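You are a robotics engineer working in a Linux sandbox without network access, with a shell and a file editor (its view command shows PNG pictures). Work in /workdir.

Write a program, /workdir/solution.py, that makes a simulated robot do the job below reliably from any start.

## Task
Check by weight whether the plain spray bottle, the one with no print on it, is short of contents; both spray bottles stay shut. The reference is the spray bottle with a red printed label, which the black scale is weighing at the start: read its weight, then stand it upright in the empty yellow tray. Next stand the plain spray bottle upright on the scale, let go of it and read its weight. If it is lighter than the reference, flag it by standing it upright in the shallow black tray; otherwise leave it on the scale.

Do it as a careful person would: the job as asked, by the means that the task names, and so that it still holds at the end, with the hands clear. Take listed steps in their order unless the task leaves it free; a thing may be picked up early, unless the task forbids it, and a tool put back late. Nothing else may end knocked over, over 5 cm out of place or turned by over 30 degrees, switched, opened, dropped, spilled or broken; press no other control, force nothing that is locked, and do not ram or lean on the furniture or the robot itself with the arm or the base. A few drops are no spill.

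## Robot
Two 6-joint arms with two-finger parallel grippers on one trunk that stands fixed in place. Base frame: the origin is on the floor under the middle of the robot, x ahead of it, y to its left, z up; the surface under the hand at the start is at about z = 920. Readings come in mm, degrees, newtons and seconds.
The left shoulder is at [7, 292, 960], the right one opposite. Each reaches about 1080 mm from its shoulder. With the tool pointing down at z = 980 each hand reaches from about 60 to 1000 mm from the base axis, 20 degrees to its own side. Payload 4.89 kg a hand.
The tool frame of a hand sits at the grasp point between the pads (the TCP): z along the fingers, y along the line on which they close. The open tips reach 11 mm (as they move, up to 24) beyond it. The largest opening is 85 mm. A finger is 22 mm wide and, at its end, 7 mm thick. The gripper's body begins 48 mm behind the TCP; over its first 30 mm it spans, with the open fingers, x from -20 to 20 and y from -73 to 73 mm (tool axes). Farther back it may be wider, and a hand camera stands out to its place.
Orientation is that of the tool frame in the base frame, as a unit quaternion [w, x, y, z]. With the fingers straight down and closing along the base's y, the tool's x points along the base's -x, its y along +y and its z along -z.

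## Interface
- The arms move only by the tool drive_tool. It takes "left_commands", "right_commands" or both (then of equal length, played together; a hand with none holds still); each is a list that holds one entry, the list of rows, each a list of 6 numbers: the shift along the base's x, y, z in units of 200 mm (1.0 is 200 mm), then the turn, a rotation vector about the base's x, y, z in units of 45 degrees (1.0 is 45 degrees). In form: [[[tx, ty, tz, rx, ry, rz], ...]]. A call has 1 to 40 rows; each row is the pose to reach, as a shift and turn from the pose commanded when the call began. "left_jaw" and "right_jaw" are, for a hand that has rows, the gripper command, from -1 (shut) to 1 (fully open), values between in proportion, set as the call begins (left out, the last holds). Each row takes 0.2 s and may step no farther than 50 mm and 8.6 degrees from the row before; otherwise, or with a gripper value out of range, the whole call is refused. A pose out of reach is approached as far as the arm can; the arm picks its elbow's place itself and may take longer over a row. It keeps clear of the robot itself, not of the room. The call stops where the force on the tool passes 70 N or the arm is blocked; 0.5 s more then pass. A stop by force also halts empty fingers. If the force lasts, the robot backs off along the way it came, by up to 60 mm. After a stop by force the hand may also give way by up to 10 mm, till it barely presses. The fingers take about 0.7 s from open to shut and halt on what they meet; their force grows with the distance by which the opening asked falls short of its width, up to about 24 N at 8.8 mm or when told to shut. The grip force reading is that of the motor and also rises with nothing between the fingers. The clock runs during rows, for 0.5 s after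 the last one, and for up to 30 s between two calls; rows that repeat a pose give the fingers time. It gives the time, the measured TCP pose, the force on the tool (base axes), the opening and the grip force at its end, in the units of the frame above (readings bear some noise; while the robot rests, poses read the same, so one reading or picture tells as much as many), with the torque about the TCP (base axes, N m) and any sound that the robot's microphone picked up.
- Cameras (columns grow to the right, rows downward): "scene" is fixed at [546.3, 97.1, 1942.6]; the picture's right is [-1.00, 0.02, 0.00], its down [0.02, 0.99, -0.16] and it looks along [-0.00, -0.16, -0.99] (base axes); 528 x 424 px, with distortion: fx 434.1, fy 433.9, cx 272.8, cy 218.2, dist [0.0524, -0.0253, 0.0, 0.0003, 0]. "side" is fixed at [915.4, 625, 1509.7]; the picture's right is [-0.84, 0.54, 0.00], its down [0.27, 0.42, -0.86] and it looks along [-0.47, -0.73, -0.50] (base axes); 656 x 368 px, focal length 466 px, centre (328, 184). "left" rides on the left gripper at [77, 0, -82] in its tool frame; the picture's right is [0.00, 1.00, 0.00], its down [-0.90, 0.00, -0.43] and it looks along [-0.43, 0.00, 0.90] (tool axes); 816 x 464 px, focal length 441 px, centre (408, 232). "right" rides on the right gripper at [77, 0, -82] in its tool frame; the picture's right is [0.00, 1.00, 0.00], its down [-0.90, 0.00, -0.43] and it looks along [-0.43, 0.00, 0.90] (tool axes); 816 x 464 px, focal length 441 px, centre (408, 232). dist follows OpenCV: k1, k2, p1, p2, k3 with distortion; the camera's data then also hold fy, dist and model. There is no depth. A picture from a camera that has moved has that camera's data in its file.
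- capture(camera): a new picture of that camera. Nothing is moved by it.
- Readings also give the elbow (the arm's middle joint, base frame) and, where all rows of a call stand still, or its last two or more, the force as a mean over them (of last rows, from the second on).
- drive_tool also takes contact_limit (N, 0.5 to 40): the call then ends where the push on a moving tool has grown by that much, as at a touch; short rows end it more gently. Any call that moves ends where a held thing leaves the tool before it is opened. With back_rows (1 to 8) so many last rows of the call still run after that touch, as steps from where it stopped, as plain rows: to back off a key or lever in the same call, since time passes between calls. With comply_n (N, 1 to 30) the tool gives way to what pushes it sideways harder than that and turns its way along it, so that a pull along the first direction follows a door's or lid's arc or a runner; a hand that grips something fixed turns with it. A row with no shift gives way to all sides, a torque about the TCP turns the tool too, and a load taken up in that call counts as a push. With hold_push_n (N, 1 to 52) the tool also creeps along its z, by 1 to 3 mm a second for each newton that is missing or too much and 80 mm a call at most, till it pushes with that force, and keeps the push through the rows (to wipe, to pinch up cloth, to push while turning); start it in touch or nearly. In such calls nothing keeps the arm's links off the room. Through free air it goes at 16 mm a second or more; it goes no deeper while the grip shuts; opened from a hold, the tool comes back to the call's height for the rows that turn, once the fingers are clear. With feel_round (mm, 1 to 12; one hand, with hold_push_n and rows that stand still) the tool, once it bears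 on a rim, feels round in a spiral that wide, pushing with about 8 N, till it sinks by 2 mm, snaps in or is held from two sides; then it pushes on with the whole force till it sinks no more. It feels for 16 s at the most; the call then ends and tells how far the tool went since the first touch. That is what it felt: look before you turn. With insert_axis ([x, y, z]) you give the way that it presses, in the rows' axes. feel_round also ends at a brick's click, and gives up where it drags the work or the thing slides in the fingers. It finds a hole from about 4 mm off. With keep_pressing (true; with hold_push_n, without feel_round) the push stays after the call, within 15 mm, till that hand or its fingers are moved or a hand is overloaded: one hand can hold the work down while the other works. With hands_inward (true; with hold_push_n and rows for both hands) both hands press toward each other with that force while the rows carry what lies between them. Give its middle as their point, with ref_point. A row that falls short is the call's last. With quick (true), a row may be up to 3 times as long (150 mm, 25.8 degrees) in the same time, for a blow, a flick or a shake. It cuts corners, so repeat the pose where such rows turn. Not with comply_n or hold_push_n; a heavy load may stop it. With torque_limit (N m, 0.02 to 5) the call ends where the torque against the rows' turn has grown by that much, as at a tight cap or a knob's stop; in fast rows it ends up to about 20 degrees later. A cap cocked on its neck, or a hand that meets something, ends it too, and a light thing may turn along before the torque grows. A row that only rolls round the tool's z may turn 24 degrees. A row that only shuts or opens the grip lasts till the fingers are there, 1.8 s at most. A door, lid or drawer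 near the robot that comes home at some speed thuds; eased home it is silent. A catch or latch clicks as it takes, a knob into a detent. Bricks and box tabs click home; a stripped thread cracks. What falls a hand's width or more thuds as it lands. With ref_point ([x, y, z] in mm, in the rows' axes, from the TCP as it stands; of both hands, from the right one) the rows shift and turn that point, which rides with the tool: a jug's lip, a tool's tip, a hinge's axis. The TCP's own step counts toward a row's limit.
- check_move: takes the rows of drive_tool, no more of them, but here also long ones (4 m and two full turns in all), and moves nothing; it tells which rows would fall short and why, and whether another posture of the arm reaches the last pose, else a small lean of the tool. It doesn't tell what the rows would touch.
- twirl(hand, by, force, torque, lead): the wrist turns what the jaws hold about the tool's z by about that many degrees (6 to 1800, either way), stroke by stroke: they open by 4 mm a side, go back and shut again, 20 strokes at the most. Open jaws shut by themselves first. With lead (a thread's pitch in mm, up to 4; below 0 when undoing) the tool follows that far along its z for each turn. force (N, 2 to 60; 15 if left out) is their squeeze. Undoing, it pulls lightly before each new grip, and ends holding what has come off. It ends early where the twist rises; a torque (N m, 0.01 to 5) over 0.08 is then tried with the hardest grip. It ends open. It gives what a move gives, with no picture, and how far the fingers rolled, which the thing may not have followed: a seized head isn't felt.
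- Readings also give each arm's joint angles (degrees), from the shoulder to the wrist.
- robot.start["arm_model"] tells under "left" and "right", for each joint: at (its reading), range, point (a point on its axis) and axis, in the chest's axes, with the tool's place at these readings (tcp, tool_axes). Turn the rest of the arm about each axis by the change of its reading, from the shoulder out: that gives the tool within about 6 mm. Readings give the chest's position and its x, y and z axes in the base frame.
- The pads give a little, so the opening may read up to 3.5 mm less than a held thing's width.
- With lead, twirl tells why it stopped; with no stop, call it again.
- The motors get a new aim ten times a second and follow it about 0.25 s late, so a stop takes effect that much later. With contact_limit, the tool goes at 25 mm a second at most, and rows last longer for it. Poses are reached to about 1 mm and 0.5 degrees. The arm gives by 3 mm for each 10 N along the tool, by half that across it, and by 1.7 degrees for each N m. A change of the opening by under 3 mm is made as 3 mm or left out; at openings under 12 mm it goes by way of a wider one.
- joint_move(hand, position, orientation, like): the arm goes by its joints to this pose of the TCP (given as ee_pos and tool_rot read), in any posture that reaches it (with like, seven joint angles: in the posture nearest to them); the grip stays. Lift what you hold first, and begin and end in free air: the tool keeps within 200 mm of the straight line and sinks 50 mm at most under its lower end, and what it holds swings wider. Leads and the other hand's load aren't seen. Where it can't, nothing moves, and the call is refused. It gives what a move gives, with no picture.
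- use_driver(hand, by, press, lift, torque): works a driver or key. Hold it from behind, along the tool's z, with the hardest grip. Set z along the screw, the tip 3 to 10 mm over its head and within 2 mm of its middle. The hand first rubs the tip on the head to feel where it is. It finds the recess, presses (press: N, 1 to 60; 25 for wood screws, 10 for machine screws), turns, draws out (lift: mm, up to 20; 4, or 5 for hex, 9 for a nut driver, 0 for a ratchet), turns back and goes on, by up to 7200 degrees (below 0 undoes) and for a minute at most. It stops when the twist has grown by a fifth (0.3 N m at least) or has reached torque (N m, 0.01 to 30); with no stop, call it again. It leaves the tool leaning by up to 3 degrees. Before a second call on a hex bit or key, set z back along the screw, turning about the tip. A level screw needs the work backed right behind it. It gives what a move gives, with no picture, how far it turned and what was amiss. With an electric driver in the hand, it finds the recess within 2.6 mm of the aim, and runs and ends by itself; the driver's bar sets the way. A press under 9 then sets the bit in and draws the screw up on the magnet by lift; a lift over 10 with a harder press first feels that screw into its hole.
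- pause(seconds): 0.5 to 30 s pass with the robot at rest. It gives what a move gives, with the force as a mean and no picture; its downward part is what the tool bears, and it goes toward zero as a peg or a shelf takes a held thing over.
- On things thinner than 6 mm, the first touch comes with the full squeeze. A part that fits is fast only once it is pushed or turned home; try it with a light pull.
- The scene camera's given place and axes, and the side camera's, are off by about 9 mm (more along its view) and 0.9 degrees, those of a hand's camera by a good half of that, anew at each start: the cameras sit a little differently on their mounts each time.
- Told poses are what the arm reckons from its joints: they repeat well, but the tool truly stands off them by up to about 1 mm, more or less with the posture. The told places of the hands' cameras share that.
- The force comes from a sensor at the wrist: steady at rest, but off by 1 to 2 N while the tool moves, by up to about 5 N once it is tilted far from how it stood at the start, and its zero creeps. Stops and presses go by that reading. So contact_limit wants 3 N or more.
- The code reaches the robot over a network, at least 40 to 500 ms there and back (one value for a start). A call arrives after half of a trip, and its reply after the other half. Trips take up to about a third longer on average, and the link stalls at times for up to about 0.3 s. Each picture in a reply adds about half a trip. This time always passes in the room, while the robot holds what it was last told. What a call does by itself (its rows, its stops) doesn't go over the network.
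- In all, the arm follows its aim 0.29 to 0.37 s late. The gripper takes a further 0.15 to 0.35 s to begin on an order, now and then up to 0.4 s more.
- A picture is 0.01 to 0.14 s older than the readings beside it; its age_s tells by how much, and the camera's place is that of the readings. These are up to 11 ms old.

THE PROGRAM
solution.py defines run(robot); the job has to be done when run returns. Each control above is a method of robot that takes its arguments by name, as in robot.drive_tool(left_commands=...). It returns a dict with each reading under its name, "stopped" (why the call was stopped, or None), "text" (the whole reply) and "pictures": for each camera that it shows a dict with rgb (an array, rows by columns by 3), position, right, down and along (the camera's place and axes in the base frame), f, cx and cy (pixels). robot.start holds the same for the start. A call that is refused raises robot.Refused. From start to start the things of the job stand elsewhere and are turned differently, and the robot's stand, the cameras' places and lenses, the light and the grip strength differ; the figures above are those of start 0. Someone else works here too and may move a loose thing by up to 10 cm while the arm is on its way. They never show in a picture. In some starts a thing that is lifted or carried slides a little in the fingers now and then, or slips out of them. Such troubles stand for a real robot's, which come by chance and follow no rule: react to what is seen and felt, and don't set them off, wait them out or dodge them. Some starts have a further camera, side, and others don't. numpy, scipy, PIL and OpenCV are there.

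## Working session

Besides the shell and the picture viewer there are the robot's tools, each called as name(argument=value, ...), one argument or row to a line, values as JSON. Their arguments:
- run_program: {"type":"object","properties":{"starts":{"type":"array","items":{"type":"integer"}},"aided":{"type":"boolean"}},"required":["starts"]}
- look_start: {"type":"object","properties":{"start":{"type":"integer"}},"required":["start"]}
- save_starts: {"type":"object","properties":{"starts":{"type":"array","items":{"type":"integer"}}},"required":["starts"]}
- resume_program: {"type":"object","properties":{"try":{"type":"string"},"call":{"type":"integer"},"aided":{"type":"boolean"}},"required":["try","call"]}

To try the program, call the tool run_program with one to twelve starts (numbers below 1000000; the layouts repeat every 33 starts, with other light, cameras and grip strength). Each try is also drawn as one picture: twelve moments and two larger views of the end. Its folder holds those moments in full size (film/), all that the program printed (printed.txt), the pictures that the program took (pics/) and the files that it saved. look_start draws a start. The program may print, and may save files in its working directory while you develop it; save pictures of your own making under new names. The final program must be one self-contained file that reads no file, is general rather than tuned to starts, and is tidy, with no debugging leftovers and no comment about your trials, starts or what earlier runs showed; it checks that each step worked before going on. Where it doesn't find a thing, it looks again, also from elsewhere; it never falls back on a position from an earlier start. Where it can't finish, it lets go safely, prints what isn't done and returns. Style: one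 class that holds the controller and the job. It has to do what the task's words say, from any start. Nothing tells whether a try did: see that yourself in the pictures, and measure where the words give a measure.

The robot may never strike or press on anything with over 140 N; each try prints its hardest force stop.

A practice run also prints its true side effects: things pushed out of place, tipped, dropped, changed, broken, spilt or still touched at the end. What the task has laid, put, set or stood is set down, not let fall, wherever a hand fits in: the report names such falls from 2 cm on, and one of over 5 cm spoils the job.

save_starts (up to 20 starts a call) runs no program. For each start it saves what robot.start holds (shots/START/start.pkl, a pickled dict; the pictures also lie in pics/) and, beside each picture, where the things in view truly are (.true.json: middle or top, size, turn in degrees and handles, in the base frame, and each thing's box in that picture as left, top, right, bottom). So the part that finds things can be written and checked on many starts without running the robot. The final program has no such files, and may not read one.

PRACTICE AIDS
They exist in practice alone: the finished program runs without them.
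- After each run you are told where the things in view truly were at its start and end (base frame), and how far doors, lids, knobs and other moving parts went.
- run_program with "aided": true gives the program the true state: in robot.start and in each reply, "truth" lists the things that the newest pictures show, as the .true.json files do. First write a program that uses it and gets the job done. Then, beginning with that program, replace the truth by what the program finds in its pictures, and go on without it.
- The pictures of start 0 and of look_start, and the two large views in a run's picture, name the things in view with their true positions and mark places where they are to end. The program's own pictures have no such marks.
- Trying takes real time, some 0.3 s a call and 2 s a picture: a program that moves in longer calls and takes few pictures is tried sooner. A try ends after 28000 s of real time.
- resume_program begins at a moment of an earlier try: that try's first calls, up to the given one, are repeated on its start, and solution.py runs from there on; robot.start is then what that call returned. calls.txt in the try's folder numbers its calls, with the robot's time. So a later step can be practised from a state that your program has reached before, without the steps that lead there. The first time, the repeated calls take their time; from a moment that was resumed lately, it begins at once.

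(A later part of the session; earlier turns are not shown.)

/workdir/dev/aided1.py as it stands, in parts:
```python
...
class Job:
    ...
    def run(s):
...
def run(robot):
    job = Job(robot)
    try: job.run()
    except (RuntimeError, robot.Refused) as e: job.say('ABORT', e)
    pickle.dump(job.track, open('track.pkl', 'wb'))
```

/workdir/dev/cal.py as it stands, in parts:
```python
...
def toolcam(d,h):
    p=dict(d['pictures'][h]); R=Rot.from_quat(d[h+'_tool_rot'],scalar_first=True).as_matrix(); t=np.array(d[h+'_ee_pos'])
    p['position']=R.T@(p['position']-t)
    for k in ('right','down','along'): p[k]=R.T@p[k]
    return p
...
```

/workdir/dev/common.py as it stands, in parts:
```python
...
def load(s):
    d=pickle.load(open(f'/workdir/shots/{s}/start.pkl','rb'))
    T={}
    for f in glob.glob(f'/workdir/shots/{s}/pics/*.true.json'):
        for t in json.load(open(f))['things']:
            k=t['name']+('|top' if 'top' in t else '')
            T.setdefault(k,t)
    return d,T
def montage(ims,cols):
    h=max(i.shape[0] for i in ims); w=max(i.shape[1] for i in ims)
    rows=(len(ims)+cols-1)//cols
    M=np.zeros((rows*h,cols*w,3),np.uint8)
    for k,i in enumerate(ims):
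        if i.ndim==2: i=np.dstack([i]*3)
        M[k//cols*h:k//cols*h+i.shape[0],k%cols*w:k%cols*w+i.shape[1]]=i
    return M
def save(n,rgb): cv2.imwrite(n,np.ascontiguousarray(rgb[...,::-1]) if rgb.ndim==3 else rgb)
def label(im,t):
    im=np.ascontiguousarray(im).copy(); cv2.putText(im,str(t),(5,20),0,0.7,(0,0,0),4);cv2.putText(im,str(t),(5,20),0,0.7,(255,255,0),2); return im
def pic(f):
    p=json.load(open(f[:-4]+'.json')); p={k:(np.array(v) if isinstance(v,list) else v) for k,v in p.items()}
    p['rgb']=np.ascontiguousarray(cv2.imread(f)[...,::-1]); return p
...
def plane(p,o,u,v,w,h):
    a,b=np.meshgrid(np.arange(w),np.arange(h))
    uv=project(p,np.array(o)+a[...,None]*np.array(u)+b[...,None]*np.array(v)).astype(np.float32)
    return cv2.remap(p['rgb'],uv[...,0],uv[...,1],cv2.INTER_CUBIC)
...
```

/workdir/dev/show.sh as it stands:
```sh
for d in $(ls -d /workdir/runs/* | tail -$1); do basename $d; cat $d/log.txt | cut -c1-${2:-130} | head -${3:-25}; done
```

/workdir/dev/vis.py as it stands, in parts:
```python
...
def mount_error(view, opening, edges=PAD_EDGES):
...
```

```bash
cd /workdir/dev; cat > kin.py <<'EOF'
from common import *
from scipy.spatial.transform import Rotation as Rot
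from scipy.optimize import least_squares
M=load(0)[0]['arm_model']
def fk(h,q):
    m=M[h]; R=np.eye(3); t=np.zeros(3); pts=[]
    for j in range(7):
        p=np.array(m['point'][j]); a=np.array(m['axis'][j]); pts.append(R@p+t)
        if a.any():
            r=Rot.from_rotvec(a/np.linalg.norm(a)*np.radians(q[j]-m['at'][j])).as_matrix()
            t=t+R@(p-r@p); R=R@r
    pts.append(R@np.array(m['tcp'])+t)
    return np.array(pts)+[0,0,960],R@np.array(m['tool_axes']).T
def balls(h,q):
    P,R=fk(h,q); side=P[1]-P[0]; out=[]
    def seg(a,b,r): out.extend(np.c_[np.linspace(a,b,10),np.full(10,r)])
    seg(P[0],P[1],62); seg(P[1],P[3]+side*.95,58); seg(P[3]+side*.95,P[3],58); seg(P[3],P[4],45); seg(P[4],P[5],45); seg(P[5],P[6],45)
    seg(P[6],P[7]-80*R[:,2],45); seg(P[7]+R@[0,55,-55],P[7]+R@[0,-55,-55],25); seg(P[7]+R@[0,40,0],P[7]+R@[0,-40,0],15); seg(P[7]+R@[80,0,-95],P[7]+R@[0,0,-95],28)
    return np.array(out)
def gap(ql,qr):
    a,b=balls('left',ql),balls('right',qr)
    D=np.linalg.norm(a[:,None,:3]-b[None,:,:3],axis=2)-a[:,3:]-b[:,3]
    i,j=np.unravel_index(D.argmin(),D.shape); return D.min(),i//10,j//10
def check(run):
    T=[t for t in pickle.load(open(run+'/track.pkl','rb')) if t[0]]; best=[]
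    for a,b in zip(T,T[1:]):
        best.append(min((*gap(*(np.array(a[:2])*(1-k)+k*np.array(b[:2]))),b[2]) for k in (.25,.5,.75,1)))
    Q=np.array([t[1] for t in T]); rr=[np.hypot(*(fk('right',q)[0][6][:2]-(60,-420))) for q in Q]
    return np.round(min(best),0),'elbow',Q[:,3].max(),'wrist r',round(min(rr))
if __name__=='__main__':
    import sys
    for r in sys.argv[1:]: print(os.path.basename(r),*check(r))
EOF
python -c "
from kin import *
d,T=load(0); print(fk('left',d['left_joint angles'])[0][-1],gap([17.9, 8.8, 0.0, 51.3, 69.1, 77.3, -54.6],[37.0, 10.8, 0.0, 83.8, 136.3, 117.5, 31.4]))"
```

```text
[ 461.48820766  108.61623187 1188.72514421] (np.float64(-6.953817426714224), np.int64(8), np.int64(5))
```

run_program(
  starts=[27,28,32,21,17],
  aided=true,
)

```text
start 27: the program ran to its end; ended at 110 s after 100 calls; force stops 0; side effects: none; picture: runs/010_start27/film.png
truly, at the start (base frame, mm): labelled spray bottle middle [458.0, -176.0, 1049.0], turned -90.0 degrees; finished parts tray top [464.0, 241.0, 925.0], turned -152.0 degrees; plain spray bottle middle [683.0, 16.0, 1034.0], turned -98.0 degrees; draining tray top [398.0, 27.0, 925.0], turned -92.0 degrees; spray head middle [458.0, -153.0, 1083.0], turned -90.0 degrees; labelled spray bottle trigger middle [458.0, -129.0, 1184.0], turned to -0.0 degrees (shut 0.0, open 20.0); wrapped printer hood middle [741.0, -202.0, 1316.0], turned to -0.0 degrees (shut 0.0, open 84.0); wrapped printer print key middle [623.0, -284.0, 993.0], slid to -0.0 (shut 0.0, open 2.0); wrapped printer arm key middle [626.0, -304.0, 993.0], slid to -0.0 (shut 0.0, open 2.0); wrapped printer confirm key middle [628.0, -325.0, 993.0], slid to -0.0 (shut 0.0, open 2.0); long paper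 towel middle [470.0, -231.0, 923.0], its own corners [[338.0, 7.0, 922.0], [318.0, -456.0, 923.0], [603.0, -467.0, 923.0], [623.0, -6.0, 923.0]], 100% lying open; silicone mat middle [466.0, -233.0, 921.0], its own corners [[321.0, 21.0, 921.0], [304.0, -477.0, 921.0], [611.0, -487.0, 921.0], [629.0, 10.0, 921.0]], 100% lying open; bench scale middle [440.0, -180.0, 930.0], turned -90.0 degrees; creased paper towel middle [475.0, -413.0, 928.0], its own corners [[370.0, -348.0, 923.0], [429.0, -530.0, 929.0], [580.0, -476.0, 923.0], [522.0, -299.0, 927.0]], 95% lying open; bench scale tare button middle [354.0, -234.0, 941.0], slid to -0.0 (shut 0.0, open 2.0); plain spray bottle trigger middle [689.0, 60.0, 1169.0], turned to -0.0 degrees (shut 0.0, open 20.0)
truly, at the end (base frame, mm): labelled spray bottle middle [466.0, 240.0, 1037.0], turned -48.0 degrees; finished parts tray top [465.0, 241.0, 925.0], turned -152.0 degrees; plain spray bottle middle [401.0, 25.0, 1037.0], turned -64.0 degrees; bench scale pan top [458.0, -179.0, 939.0], turned -90.0 degrees; draining tray top [399.0, 26.0, 925.0], turned -92.0 degrees; spray head middle [391.0, 45.0, 1071.0], turned -64.0 degrees; plain spray bottle trigger middle [382.0, 65.0, 1172.0], turned to -0.0 degrees (shut 0.0, open 20.0); labelled spray bottle trigger middle [437.0, 273.0, 1172.0], turned to -0.0 degrees (shut 0.0, open 20.0); spray head middle [451.0, 257.0, 1071.0], turned -48.0 degrees; draining tray middle [399.0, 26.0, 932.0], turned -92.0 degrees; bench scale tare button middle [354.0, -234.0, 942.0], slid to -0.0 (shut 0.0, open 2.0); bench scale middle [440.0, -180.0, 930.0], turned -90.0 degrees; stained paper towel middle [452.0, 204.0, 923.0], its own corners [[320.0, 345.0, 923.0], [316.0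, 67.0, 922.0], [586.0, 63.0, 923.0], [587.0, 343.0, 923.0]], 100% lying open; long paper towel middle [470.0, -231.0, 923.0], its own corners [[338.0, 7.0, 922.0], [318.0, -457.0, 923.0], [603.0, -467.0, 923.0], [623.0, -6.0, 923.0]], 100% lying open; silicone mat middle [466.0, -233.0, 921.0], its own corners [[321.0, 21.0, 921.0], [304.0, -477.0, 921.0], [611.0, -487.0, 921.0], [629.0, 10.0, 921.0]], 100% lying open
truly, parts that move: labelled spray bottle trigger turns from 0 (shut) to 20 (open) degrees: -0 at the start, -0 to -0 on the way, -0 at the end; wrapped printer hood turns from 0 (shut) to 84 (open) degrees: -0 at the start, -0 to -0 on the way, -0 at the end; wrapped printer print key slides from 0 (shut) to 2 (open) mm: -0 at the start, -0 to -0 on the way, -0 at the end; wrapped printer arm key slides from 0 (shut) to 2 (open) mm: -0 at the start, -0 to -0 on the way, -0 at the end; wrapped printer confirm key slides from 0 (shut) to 2 (open) mm: -0 at the start, -0 to -0 on the way, -0 at the end; bench scale tare button slides from 0 (shut) to 2 (open) mm: -0 at the start, -0 to -0 on the way, -0 at the end; plain spray bottle trigger turns from 0 (shut) to 20 (open) degrees: -0 at the start, -0 to -0 on the way, -0 at the end

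start 28: the program ran to its end; ended at 115 s after 100 calls; force stops 0; side effects: none; picture: runs/010_start28/film.png
truly, at the start (base frame, mm): labelled spray bottle middle [458.0, -276.0, 1049.0], turned -91.0 degrees; finished parts tray top [409.0, 248.0, 925.0], turned -83.0 degrees; plain spray bottle middle [683.0, -84.0, 1034.0], turned -98.0 degrees; draining tray top [423.0, -39.0, 925.0], turned -159.0 degrees; spray head middle [458.0, -253.0, 1083.0], turned -91.0 degrees; labelled spray bottle trigger middle [458.0, -229.0, 1184.0], turned to -0.0 degrees (shut 0.0, open 20.0); wrapped printer hood middle [741.0, -302.0, 1316.0], turned to -0.0 degrees (shut 0.0, open 84.0); wrapped printer print key middle [623.0, -384.0, 993.0], slid to -0.0 (shut 0.0, open 2.0); spray head middle [686.0, -62.0, 1068.0], turned -98.0 degrees; wrapped printer arm key middle [626.0, -404.0, 993.0], slid to -0.0 (shut 0.0, open 2.0); wrapped printer confirm key middle [628.0, -425.0, 993.0], slid to -0.0 (shut 0.0, open 2.0); bench scale middle [440.0, -280.0, 930.0], turned -90.0 degrees; silicone mat middle [468.0, 153.0, 921.0], its own corners [[320.0, 393.0, 921.0], [304.0, -76.0, 921.0], [616.0, -87.0, 921.0], [632.0, 382.0, 921.0]], 100% lying open; stained paper towel middle [452.0, 110.0, 923.0], its own corners [[325.0, 257.0, 923.0], [310.0, -22.0, 923.0], [579.0, -37.0, 923.0], [594.0, 243.0, 923.0]], 100% lying open; long paper towel middle [470.0, -331.0, 923.0], its own corners [[338.0, -94.0, 923.0], [319.0, -557.0, 923.0], [604.0, -568.0, 923.0], [622.0, -106.0, 923.0]], 100% lying open; silicone mat middle [466.0, -334.0, 921.0], its own corners [[321.0, -79.0, 921.0], [304.0, -577.0, 921.0], [611.0, -588.0, 921.0], [629.0,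 -90.0, 921.0]], 100% lying open
truly, at the end (base frame, mm): labelled spray bottle middle [408.0, 248.0, 1036.0], turned -44.0 degrees; finished parts tray top [409.0, 247.0, 925.0], turned -83.0 degrees; plain spray bottle middle [424.0, -43.0, 1037.0], turned -70.0 degrees; bench scale pan top [458.0, -280.0, 939.0], turned -90.0 degrees; draining tray top [423.0, -40.0, 925.0], turned -159.0 degrees; spray head middle [416.0, -22.0, 1071.0], turned -70.0 degrees; plain spray bottle trigger middle [408.0, -1.0, 1172.0], turned to -0.0 degrees (shut 0.0, open 20.0); labelled spray bottle trigger middle [376.0, 280.0, 1172.0], turned to -0.0 degrees (shut 0.0, open 20.0); spray head middle [392.0, 264.0, 1071.0], turned -44.0 degrees; draining tray middle [423.0, -40.0, 932.0], turned -159.0 degrees; stained paper towel middle [452.0, 110.0, 923.0], its own corners [[325.0, 257.0, 923.0], [310.0, -22.0, 923.0], [579.0, -37.0, 923.0], [594.0, 243.0, 923.0]], 100% lying open; bench scale middle [440.0, -280.0, 930.0], turned -90.0 degrees; bench scale tare button middle [354.0, -335.0, 941.0], slid to -0.0 (shut 0.0, open 2.0); silicone mat middle [468.0, 153.0, 921.0], its own corners [[320.0, 393.0, 921.0], [304.0, -76.0, 921.0], [616.0, -87.0, 921.0], [632.0, 382.0, 921.0]], 100% lying open
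truly, parts that move: labelled spray bottle trigger turns from 0 (shut) to 20 (open) degrees: -0 at the start, -0 to -0 on the way, -0 at the end; wrapped printer hood turns from 0 (shut) to 84 (open) degrees: -0 at the start, -0 to -0 on the way, -0 at the end; wrapped printer print key slides from 0 (shut) to 2 (open) mm: -0 at the start, -0 to -0 on the way, -0 at the end; wrapped printer arm key slides from 0 (shut) to 2 (open) mm: -0 at the start, -0 to -0 on the way, -0 at the end; wrapped printer confirm key slides from 0 (shut) to 2 (open) mm: -0 at the start, -0 to -0 on the way, -0 at the end; plain spray bottle trigger turns from 0 (shut) to 20 (open) degrees: -0 at the start, -0 to -0 on the way, -0 at the end; bench scale tare button slides from 0 (shut) to 2 (open) mm: -0 at the start, -0 to -0 on the way, -0 at the end

start 32: the program ran to its end; ended at 112 s after 100 calls; force stops 0; side effects: none; picture: runs/010_start32/film.png
truly, at the start (base frame, mm): labelled spray bottle middle [508.0, -328.0, 1049.0], turned -90.0 degrees; finished parts tray top [497.0, 172.0, 925.0], turned -164.0 degrees; plain spray bottle middle [733.0, -134.0, 1034.0], turned -98.0 degrees; draining tray top [546.0, -115.0, 925.0], turned 62.0 degrees; spray head middle [508.0, -304.0, 1083.0], turned -90.0 degrees; labelled spray bottle trigger middle [508.0, -280.0, 1184.0], turned to -0.0 degrees (shut 0.0, open 20.0); stained paper towel middle [501.0, 60.0, 923.0], its own corners [[373.0, 207.0, 922.0], [359.0, -73.0, 923.0], [628.0, -86.0, 922.0], [643.0, 193.0, 923.0]], 100% lying open; silicone mat middle [518.0, 103.0, 921.0], its own corners [[370.0, 343.0, 921.0], [354.0, -126.0, 921.0], [666.0, -137.0, 921.0], [682.0, 332.0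, 921.0]], 100% lying open; finished parts tray middle [497.0, 172.0, 933.0], turned -164.0 degrees; bench scale tare button middle [404.0, -385.0, 941.0], slid to -0.0 (shut 0.0, open 2.0); bench scale middle [490.0, -330.0, 930.0], turned -90.0 degrees; draining tray middle [546.0, -115.0, 932.0], turned 62.0 degrees; long paper towel middle [520.0, -382.0, 924.0], its own corners [[390.0, -143.0, 923.0], [368.0, -607.0, 923.0], [653.0, -618.0, 923.0], [674.0, -161.0, 923.0]], 100% lying open; silicone mat middle [516.0, -384.0, 921.0], its own corners [[371.0, -130.0, 921.0], [354.0, -628.0, 921.0], [661.0, -637.0, 921.0], [679.0, -140.0, 921.0]], 100% lying open; wrapped printer hood middle [791.0, -352.0, 1316.0], turned to -0.0 degrees (shut 0.0, open 84.0); plain spray bottle trigger middle [739.0, -90.0, 1169.0], turned to -0.0 degrees (shut 0.0, open 20.0)
truly, at the end (base frame, mm): labelled spray bottle middle [499.0, 172.0, 1037.0], turned -53.0 degrees; finished parts tray top [497.0, 172.0, 925.0], turned -164.0 degrees; plain spray bottle middle [546.0, -116.0, 1037.0], turned -85.0 degrees; bench scale pan top [508.0, -330.0, 939.0], turned -90.0 degrees; draining tray top [545.0, -116.0, 925.0], turned 62.0 degrees; spray head middle [544.0, -93.0, 1071.0], turned -85.0 degrees; plain spray bottle trigger middle [542.0, -71.0, 1172.0], turned to -0.0 degrees (shut 0.0, open 20.0); spray head middle [485.0, 191.0, 1071.0], turned -53.0 degrees; labelled spray bottle trigger middle [472.0, 209.0, 1172.0], turned to -0.0 degrees (shut 0.0, open 20.0); draining tray middle [545.0, -116.0, 932.0], turned 62.0 degrees; stained paper towel middle [501.0, 60.0, 922.0], its own corners [[373.0, 207.0, 922.0], [359.0, -73.0, 923.0], [628.0, -86.0, 922.0],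 [643.0, 193.0, 923.0]], 100% lying open; bench scale middle [490.0, -330.0, 930.0], turned -90.0 degrees; silicone mat middle [518.0, 103.0, 921.0], its own corners [[370.0, 343.0, 921.0], [354.0, -126.0, 921.0], [666.0, -137.0, 921.0], [682.0, 332.0, 921.0]], 100% lying open; bench scale tare button middle [404.0, -385.0, 941.0], slid to -0.0 (shut 0.0, open 2.0); wrapped printer hood middle [791.0, -352.0, 1316.0], turned to -0.0 degrees (shut 0.0, open 84.0); finished parts tray middle [497.0, 172.0, 933.0], turned -164.0 degrees
truly, parts that move: labelled spray bottle trigger turns from 0 (shut) to 20 (open) degrees: -0 at the start, -0 to -0 on the way, -0 at the end; bench scale tare button slides from 0 (shut) to 2 (open) mm: -0 at the start, -0 to -0 on the way, -0 at the end; wrapped printer hood turns from 0 (shut) to 84 (open) degrees: -0 at the start, -0 to -0 on the way, -0 at the end; plain spray bottle trigger turns from 0 (shut) to 20 (open) degrees: -0 at the start, -0 to -0 on the way, -0 at the end; wrapped printer print key slides from 0 (shut) to 2 (open) mm: -0 at the start, -0 to -0 on the way, -0 at the end; wrapped printer arm key slides from 0 (shut) to 2 (open) mm: -0 at the start, -0 to -0 on the way, -0 at the end; wrapped printer confirm key slides from 0 (shut) to 2 (open) mm: -0 at the start, -0 to -0 on the way, -0 at the end

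start 21: the program ran to its end; ended at 148 s after 100 calls; force stops 0; side effects: none; picture: runs/010_start21/film.png
truly, at the start (base frame, mm): labelled spray bottle middle [559.0, -124.0, 1049.0], turned -90.0 degrees; finished parts tray top [510.0, 384.0, 925.0], turned 180.0 degrees; plain spray bottle middle [783.0, 66.0, 1034.0], turned -98.0 degrees; draining tray top [529.0, 88.0, 925.0], turned 84.0 degrees; spray head middle [558.0, -101.0, 1083.0], turned -90.0 degrees; labelled spray bottle trigger middle [558.0, -77.0, 1184.0], turned to -0.0 degrees (shut 0.0, open 20.0); bench scale tare button middle [454.0, -183.0, 941.0], slid to -0.0 (shut 0.0, open 2.0); bench scale middle [540.0, -129.0, 930.0], turned -90.0 degrees; long paper towel middle [570.0, -181.0, 924.0], its own corners [[438.0, 53.0, 923.0], [418.0, -406.0, 923.0], [702.0, -417.0, 923.0], [722.0, 44.0, 923.0]], 100% lying open; silicone mat middle [566.0, -184.0, 921.0], its own corners [[421.0, 70.0, 921.0], [403.0, -426.0, 921.0], [711.0, -437.0, 921.0], [728.0, 59.0, 921.0]], 100% lying open; wrapped printer print key middle [723.0, -234.0, 993.0], slid to -0.0 (shut 0.0, open 2.0); wrapped printer arm key middle [726.0, -255.0, 993.0], slid to -0.0 (shut 0.0, open 2.0); wrapped printer confirm key middle [728.0, -275.0, 993.0], slid to -0.0 (shut 0.0, open 2.0); creased paper towel middle [574.0, -362.0, 928.0], its own corners [[470.0, -295.0, 923.0], [529.0, -480.0, 929.0], [679.0, -427.0, 923.0], [623.0, -248.0, 928.0]], 96% lying open; wrapped printer hood middle [841.0, -152.0, 1316.0], turned to -0.0 degrees (shut 0.0, open 84.0); finished parts tray middle [510.0, 384.0, 933.0], turned 180.0 degrees
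truly, at the end (base frame, mm): labelled spray bottle middle [495.0, 385.0, 1037.0], turned -52.0 degrees; finished parts tray top [519.0, 378.0, 925.0], turned -179.0 degrees; plain spray bottle middle [504.0, 102.0, 1037.0], turned -65.0 degrees; bench scale pan top [558.0, -129.0, 939.0], turned -90.0 degrees; draining tray top [530.0, 82.0, 925.0], turned 85.0 degrees; spray head middle [495.0, 123.0, 1071.0], turned -65.0 degrees; plain spray bottle trigger middle [486.0, 143.0, 1172.0], turned to -0.0 degrees (shut 0.0, open 20.0); spray head middle [481.0, 403.0, 1071.0], turned -52.0 degrees; labelled spray bottle trigger middle [467.0, 421.0, 1172.0], turned to -0.0 degrees (shut 0.0, open 20.0); draining tray middle [530.0, 82.0, 932.0], turned 85.0 degrees; bench scale middle [540.0, -129.0, 930.0], turned -90.0 degrees; bench scale tare button middle [454.0, -183.0, 941.0], slid to -0.0 (shut 0.0, open 2.0); stained paper towel middle [552.0, 260.0, 922.0], its own corners [[425.0, 407.0, 922.0], [410.0, 127.0, 923.0], [679.0, 113.0, 923.0], [694.0, 393.0, 923.0]], 100% lying open; silicone mat middle [568.0, 303.0, 921.0], its own corners [[420.0, 543.0, 921.0], [404.0, 74.0, 921.0], [716.0, 63.0, 921.0], [732.0, 532.0, 921.0]], 100% lying open; long paper towel middle [570.0, -181.0, 924.0], its own corners [[437.0, 53.0, 922.0], [418.0, -406.0, 923.0], [702.0, -418.0, 923.0], [722.0, 44.0, 923.0]], 100% lying open; silicone mat middle [566.0, -184.0, 921.0], its own corners [[421.0, 70.0, 921.0], [403.0, -426.0, 921.0], [711.0, -437.0, 921.0], [728.0, 59.0, 921.0]], 100% lying open
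truly, parts that move: labelled spray bottle trigger turns from 0 (shut) to 20 (open) degrees: -0 at the start, -0 to -0 on the way, -0 at the end; bench scale tare button slides from 0 (shut) to 2 (open) mm: -0 at the start, -0 to -0 on the way, -0 at the end; wrapped printer print key slides from 0 (shut) to 2 (open) mm: -0 at the start, -0 to -0 on the way, -0 at the end; wrapped printer arm key slides from 0 (shut) to 2 (open) mm: -0 at the start, -0 to -0 on the way, -0 at the end; wrapped printer confirm key slides from 0 (shut) to 2 (open) mm: -0 at the start, -0 to -0 on the way, -0 at the end; wrapped printer hood turns from 0 (shut) to 84 (open) degrees: -0 at the start, -0 to -0 on the way, -0 at the end; plain spray bottle trigger turns from 0 (shut) to 20 (open) degrees: -0 at the start, -0 to -0 on the way, -0 at the end

start 17: the program ran to its end; ended at 111 s after 100 calls; force stops 0; side effects: none; picture: runs/010_start17/film.png
truly, at the start (base frame, mm): labelled spray bottle middle [557.0, -174.0, 1049.0], turned -91.0 degrees; finished parts tray top [489.0, 326.0, 925.0], turned 42.0 degrees; plain spray bottle middle [783.0, 16.0, 1034.0], turned -98.0 degrees; bench scale pan top [558.0, -180.0, 939.0], turned -90.0 degrees; draining tray top [636.0, 64.0, 925.0], turned -95.0 degrees; spray head middle [557.0, -151.0, 1083.0], turned -91.0 degrees; labelled spray bottle trigger middle [558.0, -127.0, 1184.0], turned to -0.0 degrees (shut 0.0, open 20.0); stained paper towel middle [546.0, 215.0, 924.0], its own corners [[420.0, 359.0, 922.0], [408.0, 82.0, 923.0], [670.0, 67.0, 922.0], [689.0, 347.0, 923.0]], 100% lying open; bench scale tare button middle [454.0, -235.0, 941.0], slid to -0.0 (shut 0.0, open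 2.0); silicone mat middle [568.0, 253.0, 921.0], its own corners [[420.0, 493.0, 921.0], [404.0, 24.0, 921.0], [716.0, 13.0, 921.0], [732.0, 482.0, 921.0]], 100% lying open; finished parts tray middle [489.0, 326.0, 933.0], turned 42.0 degrees; bench scale middle [540.0, -180.0, 930.0], turned -90.0 degrees; draining tray middle [636.0, 64.0, 932.0], turned -95.0 degrees; long paper towel middle [570.0, -231.0, 923.0], its own corners [[438.0, 6.0, 923.0], [418.0, -457.0, 923.0], [703.0, -468.0, 923.0], [723.0, -7.0, 922.0]], 100% lying open; plain spray bottle trigger middle [789.0, 60.0, 1169.0], turned to -0.0 degrees (shut 0.0, open 20.0); silicone mat middle [566.0, -234.0, 921.0], its own corners [[421.0, 21.0, 921.0], [404.0, -477.0, 921.0], [711.0, -487.0, 921.0], [729.0, 9.0, 921.0]], 100% lying open
truly, at the end (base frame, mm): labelled spray bottle middle [492.0, 323.0, 1037.0], turned -47.0 degrees; finished parts tray top [489.0, 325.0, 925.0], turned 41.0 degrees; plain spray bottle middle [638.0, 61.0, 1037.0], turned -77.0 degrees; bench scale pan top [558.0, -180.0, 939.0], turned -90.0 degrees; draining tray top [637.0, 63.0, 925.0], turned -95.0 degrees; spray head middle [633.0, 82.0, 1071.0], turned -77.0 degrees; plain spray bottle trigger middle [628.0, 104.0, 1172.0], turned to -0.0 degrees (shut 0.0, open 20.0); spray head middle [477.0, 339.0, 1071.0], turned -47.0 degrees; labelled spray bottle trigger middle [462.0, 356.0, 1172.0], turned to -0.0 degrees (shut 0.0, open 20.0); draining tray middle [637.0, 63.0, 932.0], turned -95.0 degrees; stained paper towel middle [546.0, 215.0, 924.0], its own corners [[420.0, 358.0, 922.0], [409.0, 82.0, 923.0], [670.0, 67.0, 922.0], [689.0, 346.0, 923.0]], 100% lying open; silicone mat middle [568.0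, 253.0, 921.0], its own corners [[420.0, 493.0, 921.0], [404.0, 24.0, 921.0], [716.0, 13.0, 921.0], [732.0, 482.0, 921.0]], 100% lying open; bench scale middle [540.0, -180.0, 930.0], turned -90.0 degrees; wrapped printer hood middle [841.0, -202.0, 1316.0], turned to -0.0 degrees (shut 0.0, open 84.0); finished parts tray middle [489.0, 325.0, 933.0], turned 41.0 degrees; bench scale tare button middle [454.0, -235.0, 941.0], slid to -0.0 (shut 0.0, open 2.0)
truly, parts that move: labelled spray bottle trigger turns from 0 (shut) to 20 (open) degrees: -0 at the start, -0 to -0 on the way, -0 at the end; bench scale tare button slides from 0 (shut) to 2 (open) mm: -0 at the start, -0 to -0 on the way, -0 at the end; plain spray bottle trigger turns from 0 (shut) to 20 (open) degrees: -0 at the start, -0 to -0 on the way, -0 at the end; wrapped printer print key slides from 0 (shut) to 2 (open) mm: -0 at the start, -0 to -0 on the way, -0 at the end; wrapped printer arm key slides from 0 (shut) to 2 (open) mm: -0 at the start, -0 to -0 on the way, -0 at the end; wrapped printer hood turns from 0 (shut) to 84 (open) degrees: -0 at the start, -0 to -0 on the way, -0 at the end; wrapped printer confirm key slides from 0 (shut) to 2 (open) mm: -0 at the start, -0 to -0 on the way, -0 at the end
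```

```bash
cd /workdir; sh dev/show.sh 5 130 16 | grep -v -e lift -e carried; cd dev; python kin.py ../runs/010_*
```

```text
010_start17
 33.8 down [ 1.00e-01 -4.00e-01  2.18e+02] True
 40.3 placed [ 3. -3.  3.] 0
 68.9 down [2.00e-01 2.00e-01 2.19e+02] True
 75.4 placed [ 0.  4. 18.] 1
101.7 down [ 1.000e-01 -4.000e-01  2.179e+02] True
108.2 placed [ 2. -3.  4.] 0
010_start21
 45.9 down [ 4.000e-01 -1.000e-01  2.339e+02] True
 53.7 placed [-16.   2.   3.] 0
 92.2 down [  0.8   0.5 218.3] True
 99.6 placed [ 0.  4. 18.] 1
134.6 down [ 2.000e-01 -3.000e-01  2.331e+02] True
142.6 placed [-51.   2.   2.] 16
146.5 MOVED plain spray bottle [478.0, 90.0, 1042.0] [504.0, 102.0, 1037.0] -70.0 -65.0 0
010_start27
 33.3 down [  0.4  -0.3 217.6] True
 39.6 placed [ 2. -1.  4.] 0
 68.2 down [-3.000e-01  1.000e-01  2.187e+02] True
 74.5 placed [-2.  2. 18.] 1
100.2 down [ 4.000e-01 -1.000e-01  2.174e+02] True
106.6 placed [ 3. -2.  4.] 0
010_start28
 35.2 down [-2.000e-01 -5.000e-01  2.174e+02] True
 41.6 placed [-1.  0.  4.] 0
 71.5 down [-2.000e-01  1.000e-01  2.182e+02] True
 78.1 placed [-1.  3. 18.] 1
105.0 down [  0.4  -0.5 217.8] True
111.5 placed [ 1. -4.  4.] 0
010_start32
 34.8 down [  0.5   0.3 217.5] True
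 41.4 placed [2. 1. 3.] 0
 70.2 down [ 0.000e+00 -1.000e-01  2.189e+02] True
 76.6 placed [ 2.  2. 18.] 1
102.8 down [5.000e-01 1.000e-01 2.178e+02] True
109.0 placed [ 0. -1.  4.] 0
010_start17 [84.  1.  5. 43.] elbow 134.7 wrist r 348
010_start21 [68.  1.  5. 57.] elbow 128.3 wrist r 348
010_start27 [113.   1.   7.  42.] elbow 141.0 wrist r 318
010_start28 [57.  1.  7. 44.] elbow 153.7 wrist r 238
010_start32 [161.   8.   7. 112.] elbow 155.4 wrist r 245
```

```bash
cd /workdir; cat runs/010_start21/log.txt | cut -c1-120; cd dev; cat >> common.py <<'EOF'
def shots(run):
    """(meta, picture) of every capture of a run."""
    M=pickle.load(open(run+'/meta.pkl','rb')); F=sorted(f for f in glob.glob(run+'/pics/*.png') if not os.path.basename(f).startswith('000'))
    assert len(F)==len(M),(len(F),len(M))
    return [(m,f) for m,f in zip(M,F)]
def sheet(run,sel,cols=4,k=.5,out='m0.png'):
    save(out,montage([label(cv2.resize(pic(f)['rgb'],None,fx=k,fy=k,interpolation=cv2.INTER_AREA)[::-1,::-1],m['tag'][:14]) for m,f in shots(run) if sel(m)],cols))
EOF
python -c "
from common import *
sheet('../runs/010_start21',lambda m:m['cam']=='right')"
```

```text
 33.0 lift labelled spray bottle [ -12.    7. -120.] 7 32.4 -5.8
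 41.3 carried [ -15.   -5. -119.] 7 32.4 -5.5
 45.9 down [ 4.000e-01 -1.000e-01  2.339e+02] True
 53.7 placed [-16.   2.   3.] 0
 76.6 lift plain spray bottle [   0.    0. -108.] 0 32.4 -3.3
 87.2 carried [   0.    0. -107.] 0 32.4 -2.8
 92.2 down [  0.8   0.5 218.3] True
 99.6 placed [ 0.  4. 18.] 1
123.9 lift plain spray bottle [  -9.    8. -119.] 5 32.8 -3.3
130.1 carried [ -11.    4. -119.] 5 32.8 -2.5
134.6 down [ 2.000e-01 -3.000e-01  2.331e+02] True
142.6 placed [-51.   2.   2.] 16
146.5 MOVED plain spray bottle [478.0, 90.0, 1042.0] [504.0, 102.0, 1037.0] -70.0 -65.0 0
```

View /workdir/dev/m0.png

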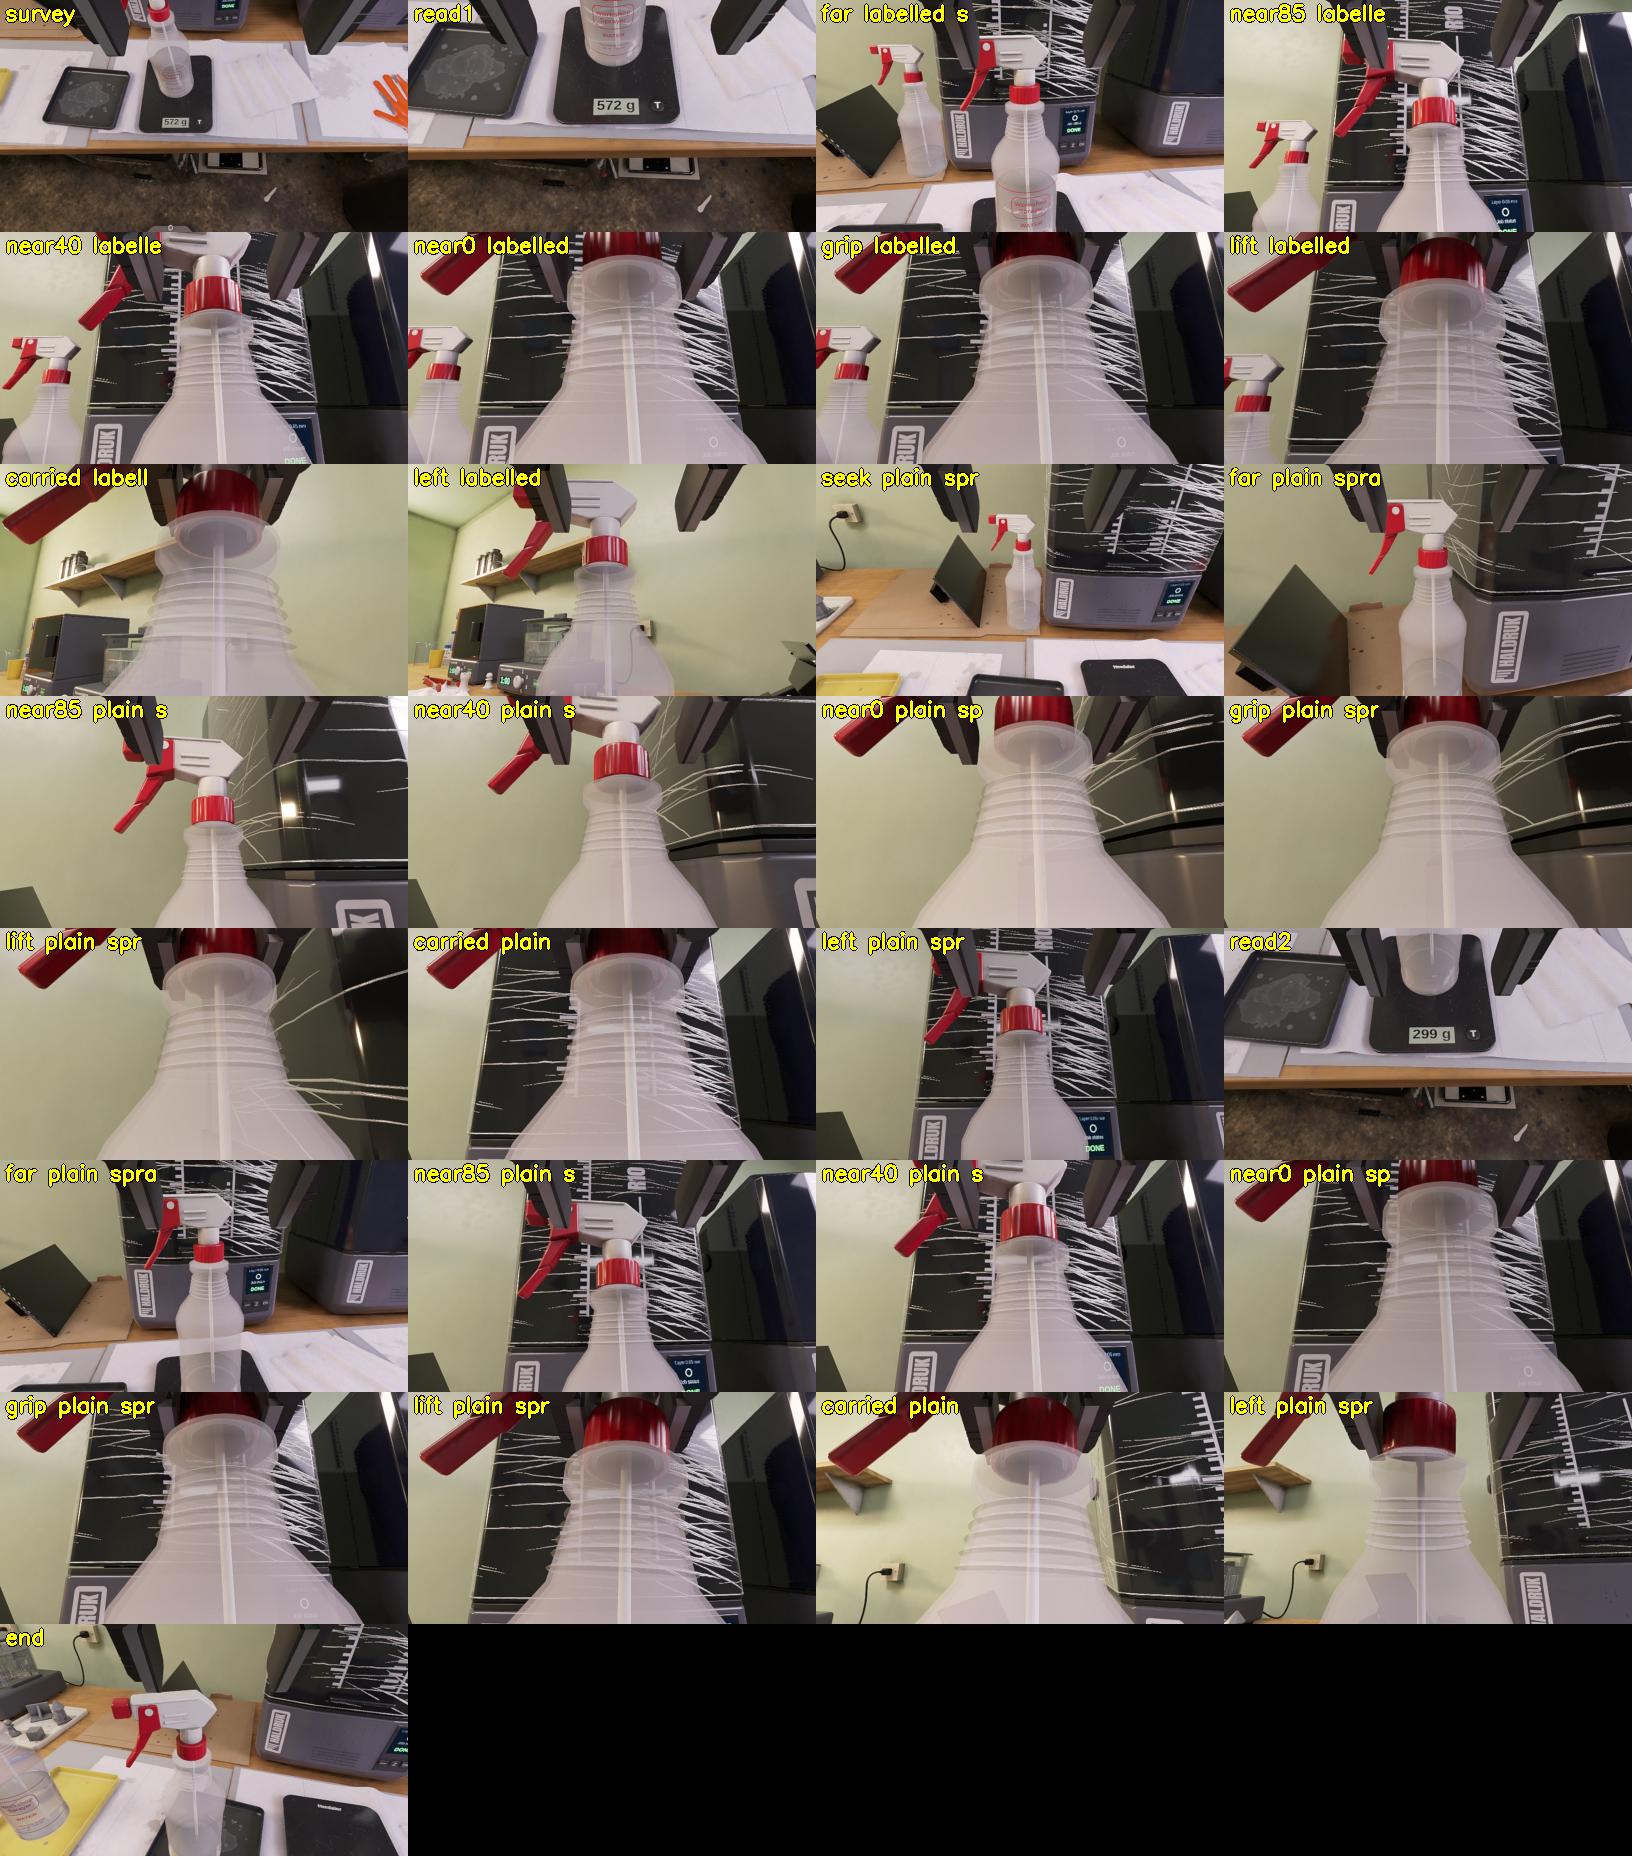

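```bash
cd /workdir/dev; cat > data.py <<'EOF'
from common import *
from cal import toolcam
from scipy.spatial.transform import Rotation as Rot
import vis
L, P, Y, K, S = 'labelled spray bottle', 'plain spray bottle', 'finished parts tray', 'draining tray', 'bench scale'
_c={}
def view(m,f):
    p=pic(f); h=m['cam']
    if h in('left','right'):
        p['tcp']=np.array(m['now'][h+'_ee_pos']); p['rot']=Rot.from_quat(m['now'][h+'_tool_rot'],scalar_first=True); p['opening']=m['now'][h+'_gripper_width']
    return p
def mount(run,h):
    if (run,h) not in _c:
        m,f=[x for x in shots(run) if x[0]['cam']==h][0]
        _c[run,h]=vis.mount_error(toolcam({**m['now'],'pictures':{h:pic(f)}},h),m['now'][h+'_gripper_width'])[0]
    return _c[run,h]
def views(runs,sel):
    for run in sorted(glob.glob('/workdir/runs/'+runs)):
        for m,f in shots(run):
            if sel(m):
                p=view(m,f)
                if 'rot' in p: p['position']=p['position']+p['rot'].apply(mount(run,m['cam']))
                yield os.path.basename(run),m,p
def which(m): return L if L in m['tag'] else P
def bottle(m,n=None):
    t=m['truth'][n or which(m)]; return np.array([*t['centre'][:2],t['centre'][2]-110.5,t['yaw']+180])
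def way(h): return np.array([np.cos(np.radians(h)), np.sin(np.radians(h)), 0])
EOF
python -c "
from data import *
out=[]
for tag in ('far','near85'):
  ims=[]
  for r,m,p in views('010*',lambda m:m['tag'].startswith(tag) and m['cam']=='right'):
    b=bottle(m); u=way(b[3]); ims.append(plane(p,b[:3]-35*u+[0,0,290],u/6,[0,0,-1/6],780,720))
  M=np.median(ims,0).astype(np.uint8).copy()
  for a in range(-30,95,10):
    for z in range(180,290,10):
        cv2.circle(M,((a+35)*6,(290-z)*6),2,(0,255,0) if a%50 or z%50 else (0,0,255),-1)
  out.append(M)
save('m0.png',np.hstack(out))
print({k[0][-2:]+k[1][0]:v.round(1).tolist() for k,v in __import__('data')._c.items()})"
```

```text
{'17r': [-0.6, -2.9, -9.2], '21r': [0.8, 5.6, 12.1], '27r': [-5.0, 2.1, 10.2], '28r': [2.5, -2.9, -9.4], '32r': [-8.0, -4.4, 9.0]}
```

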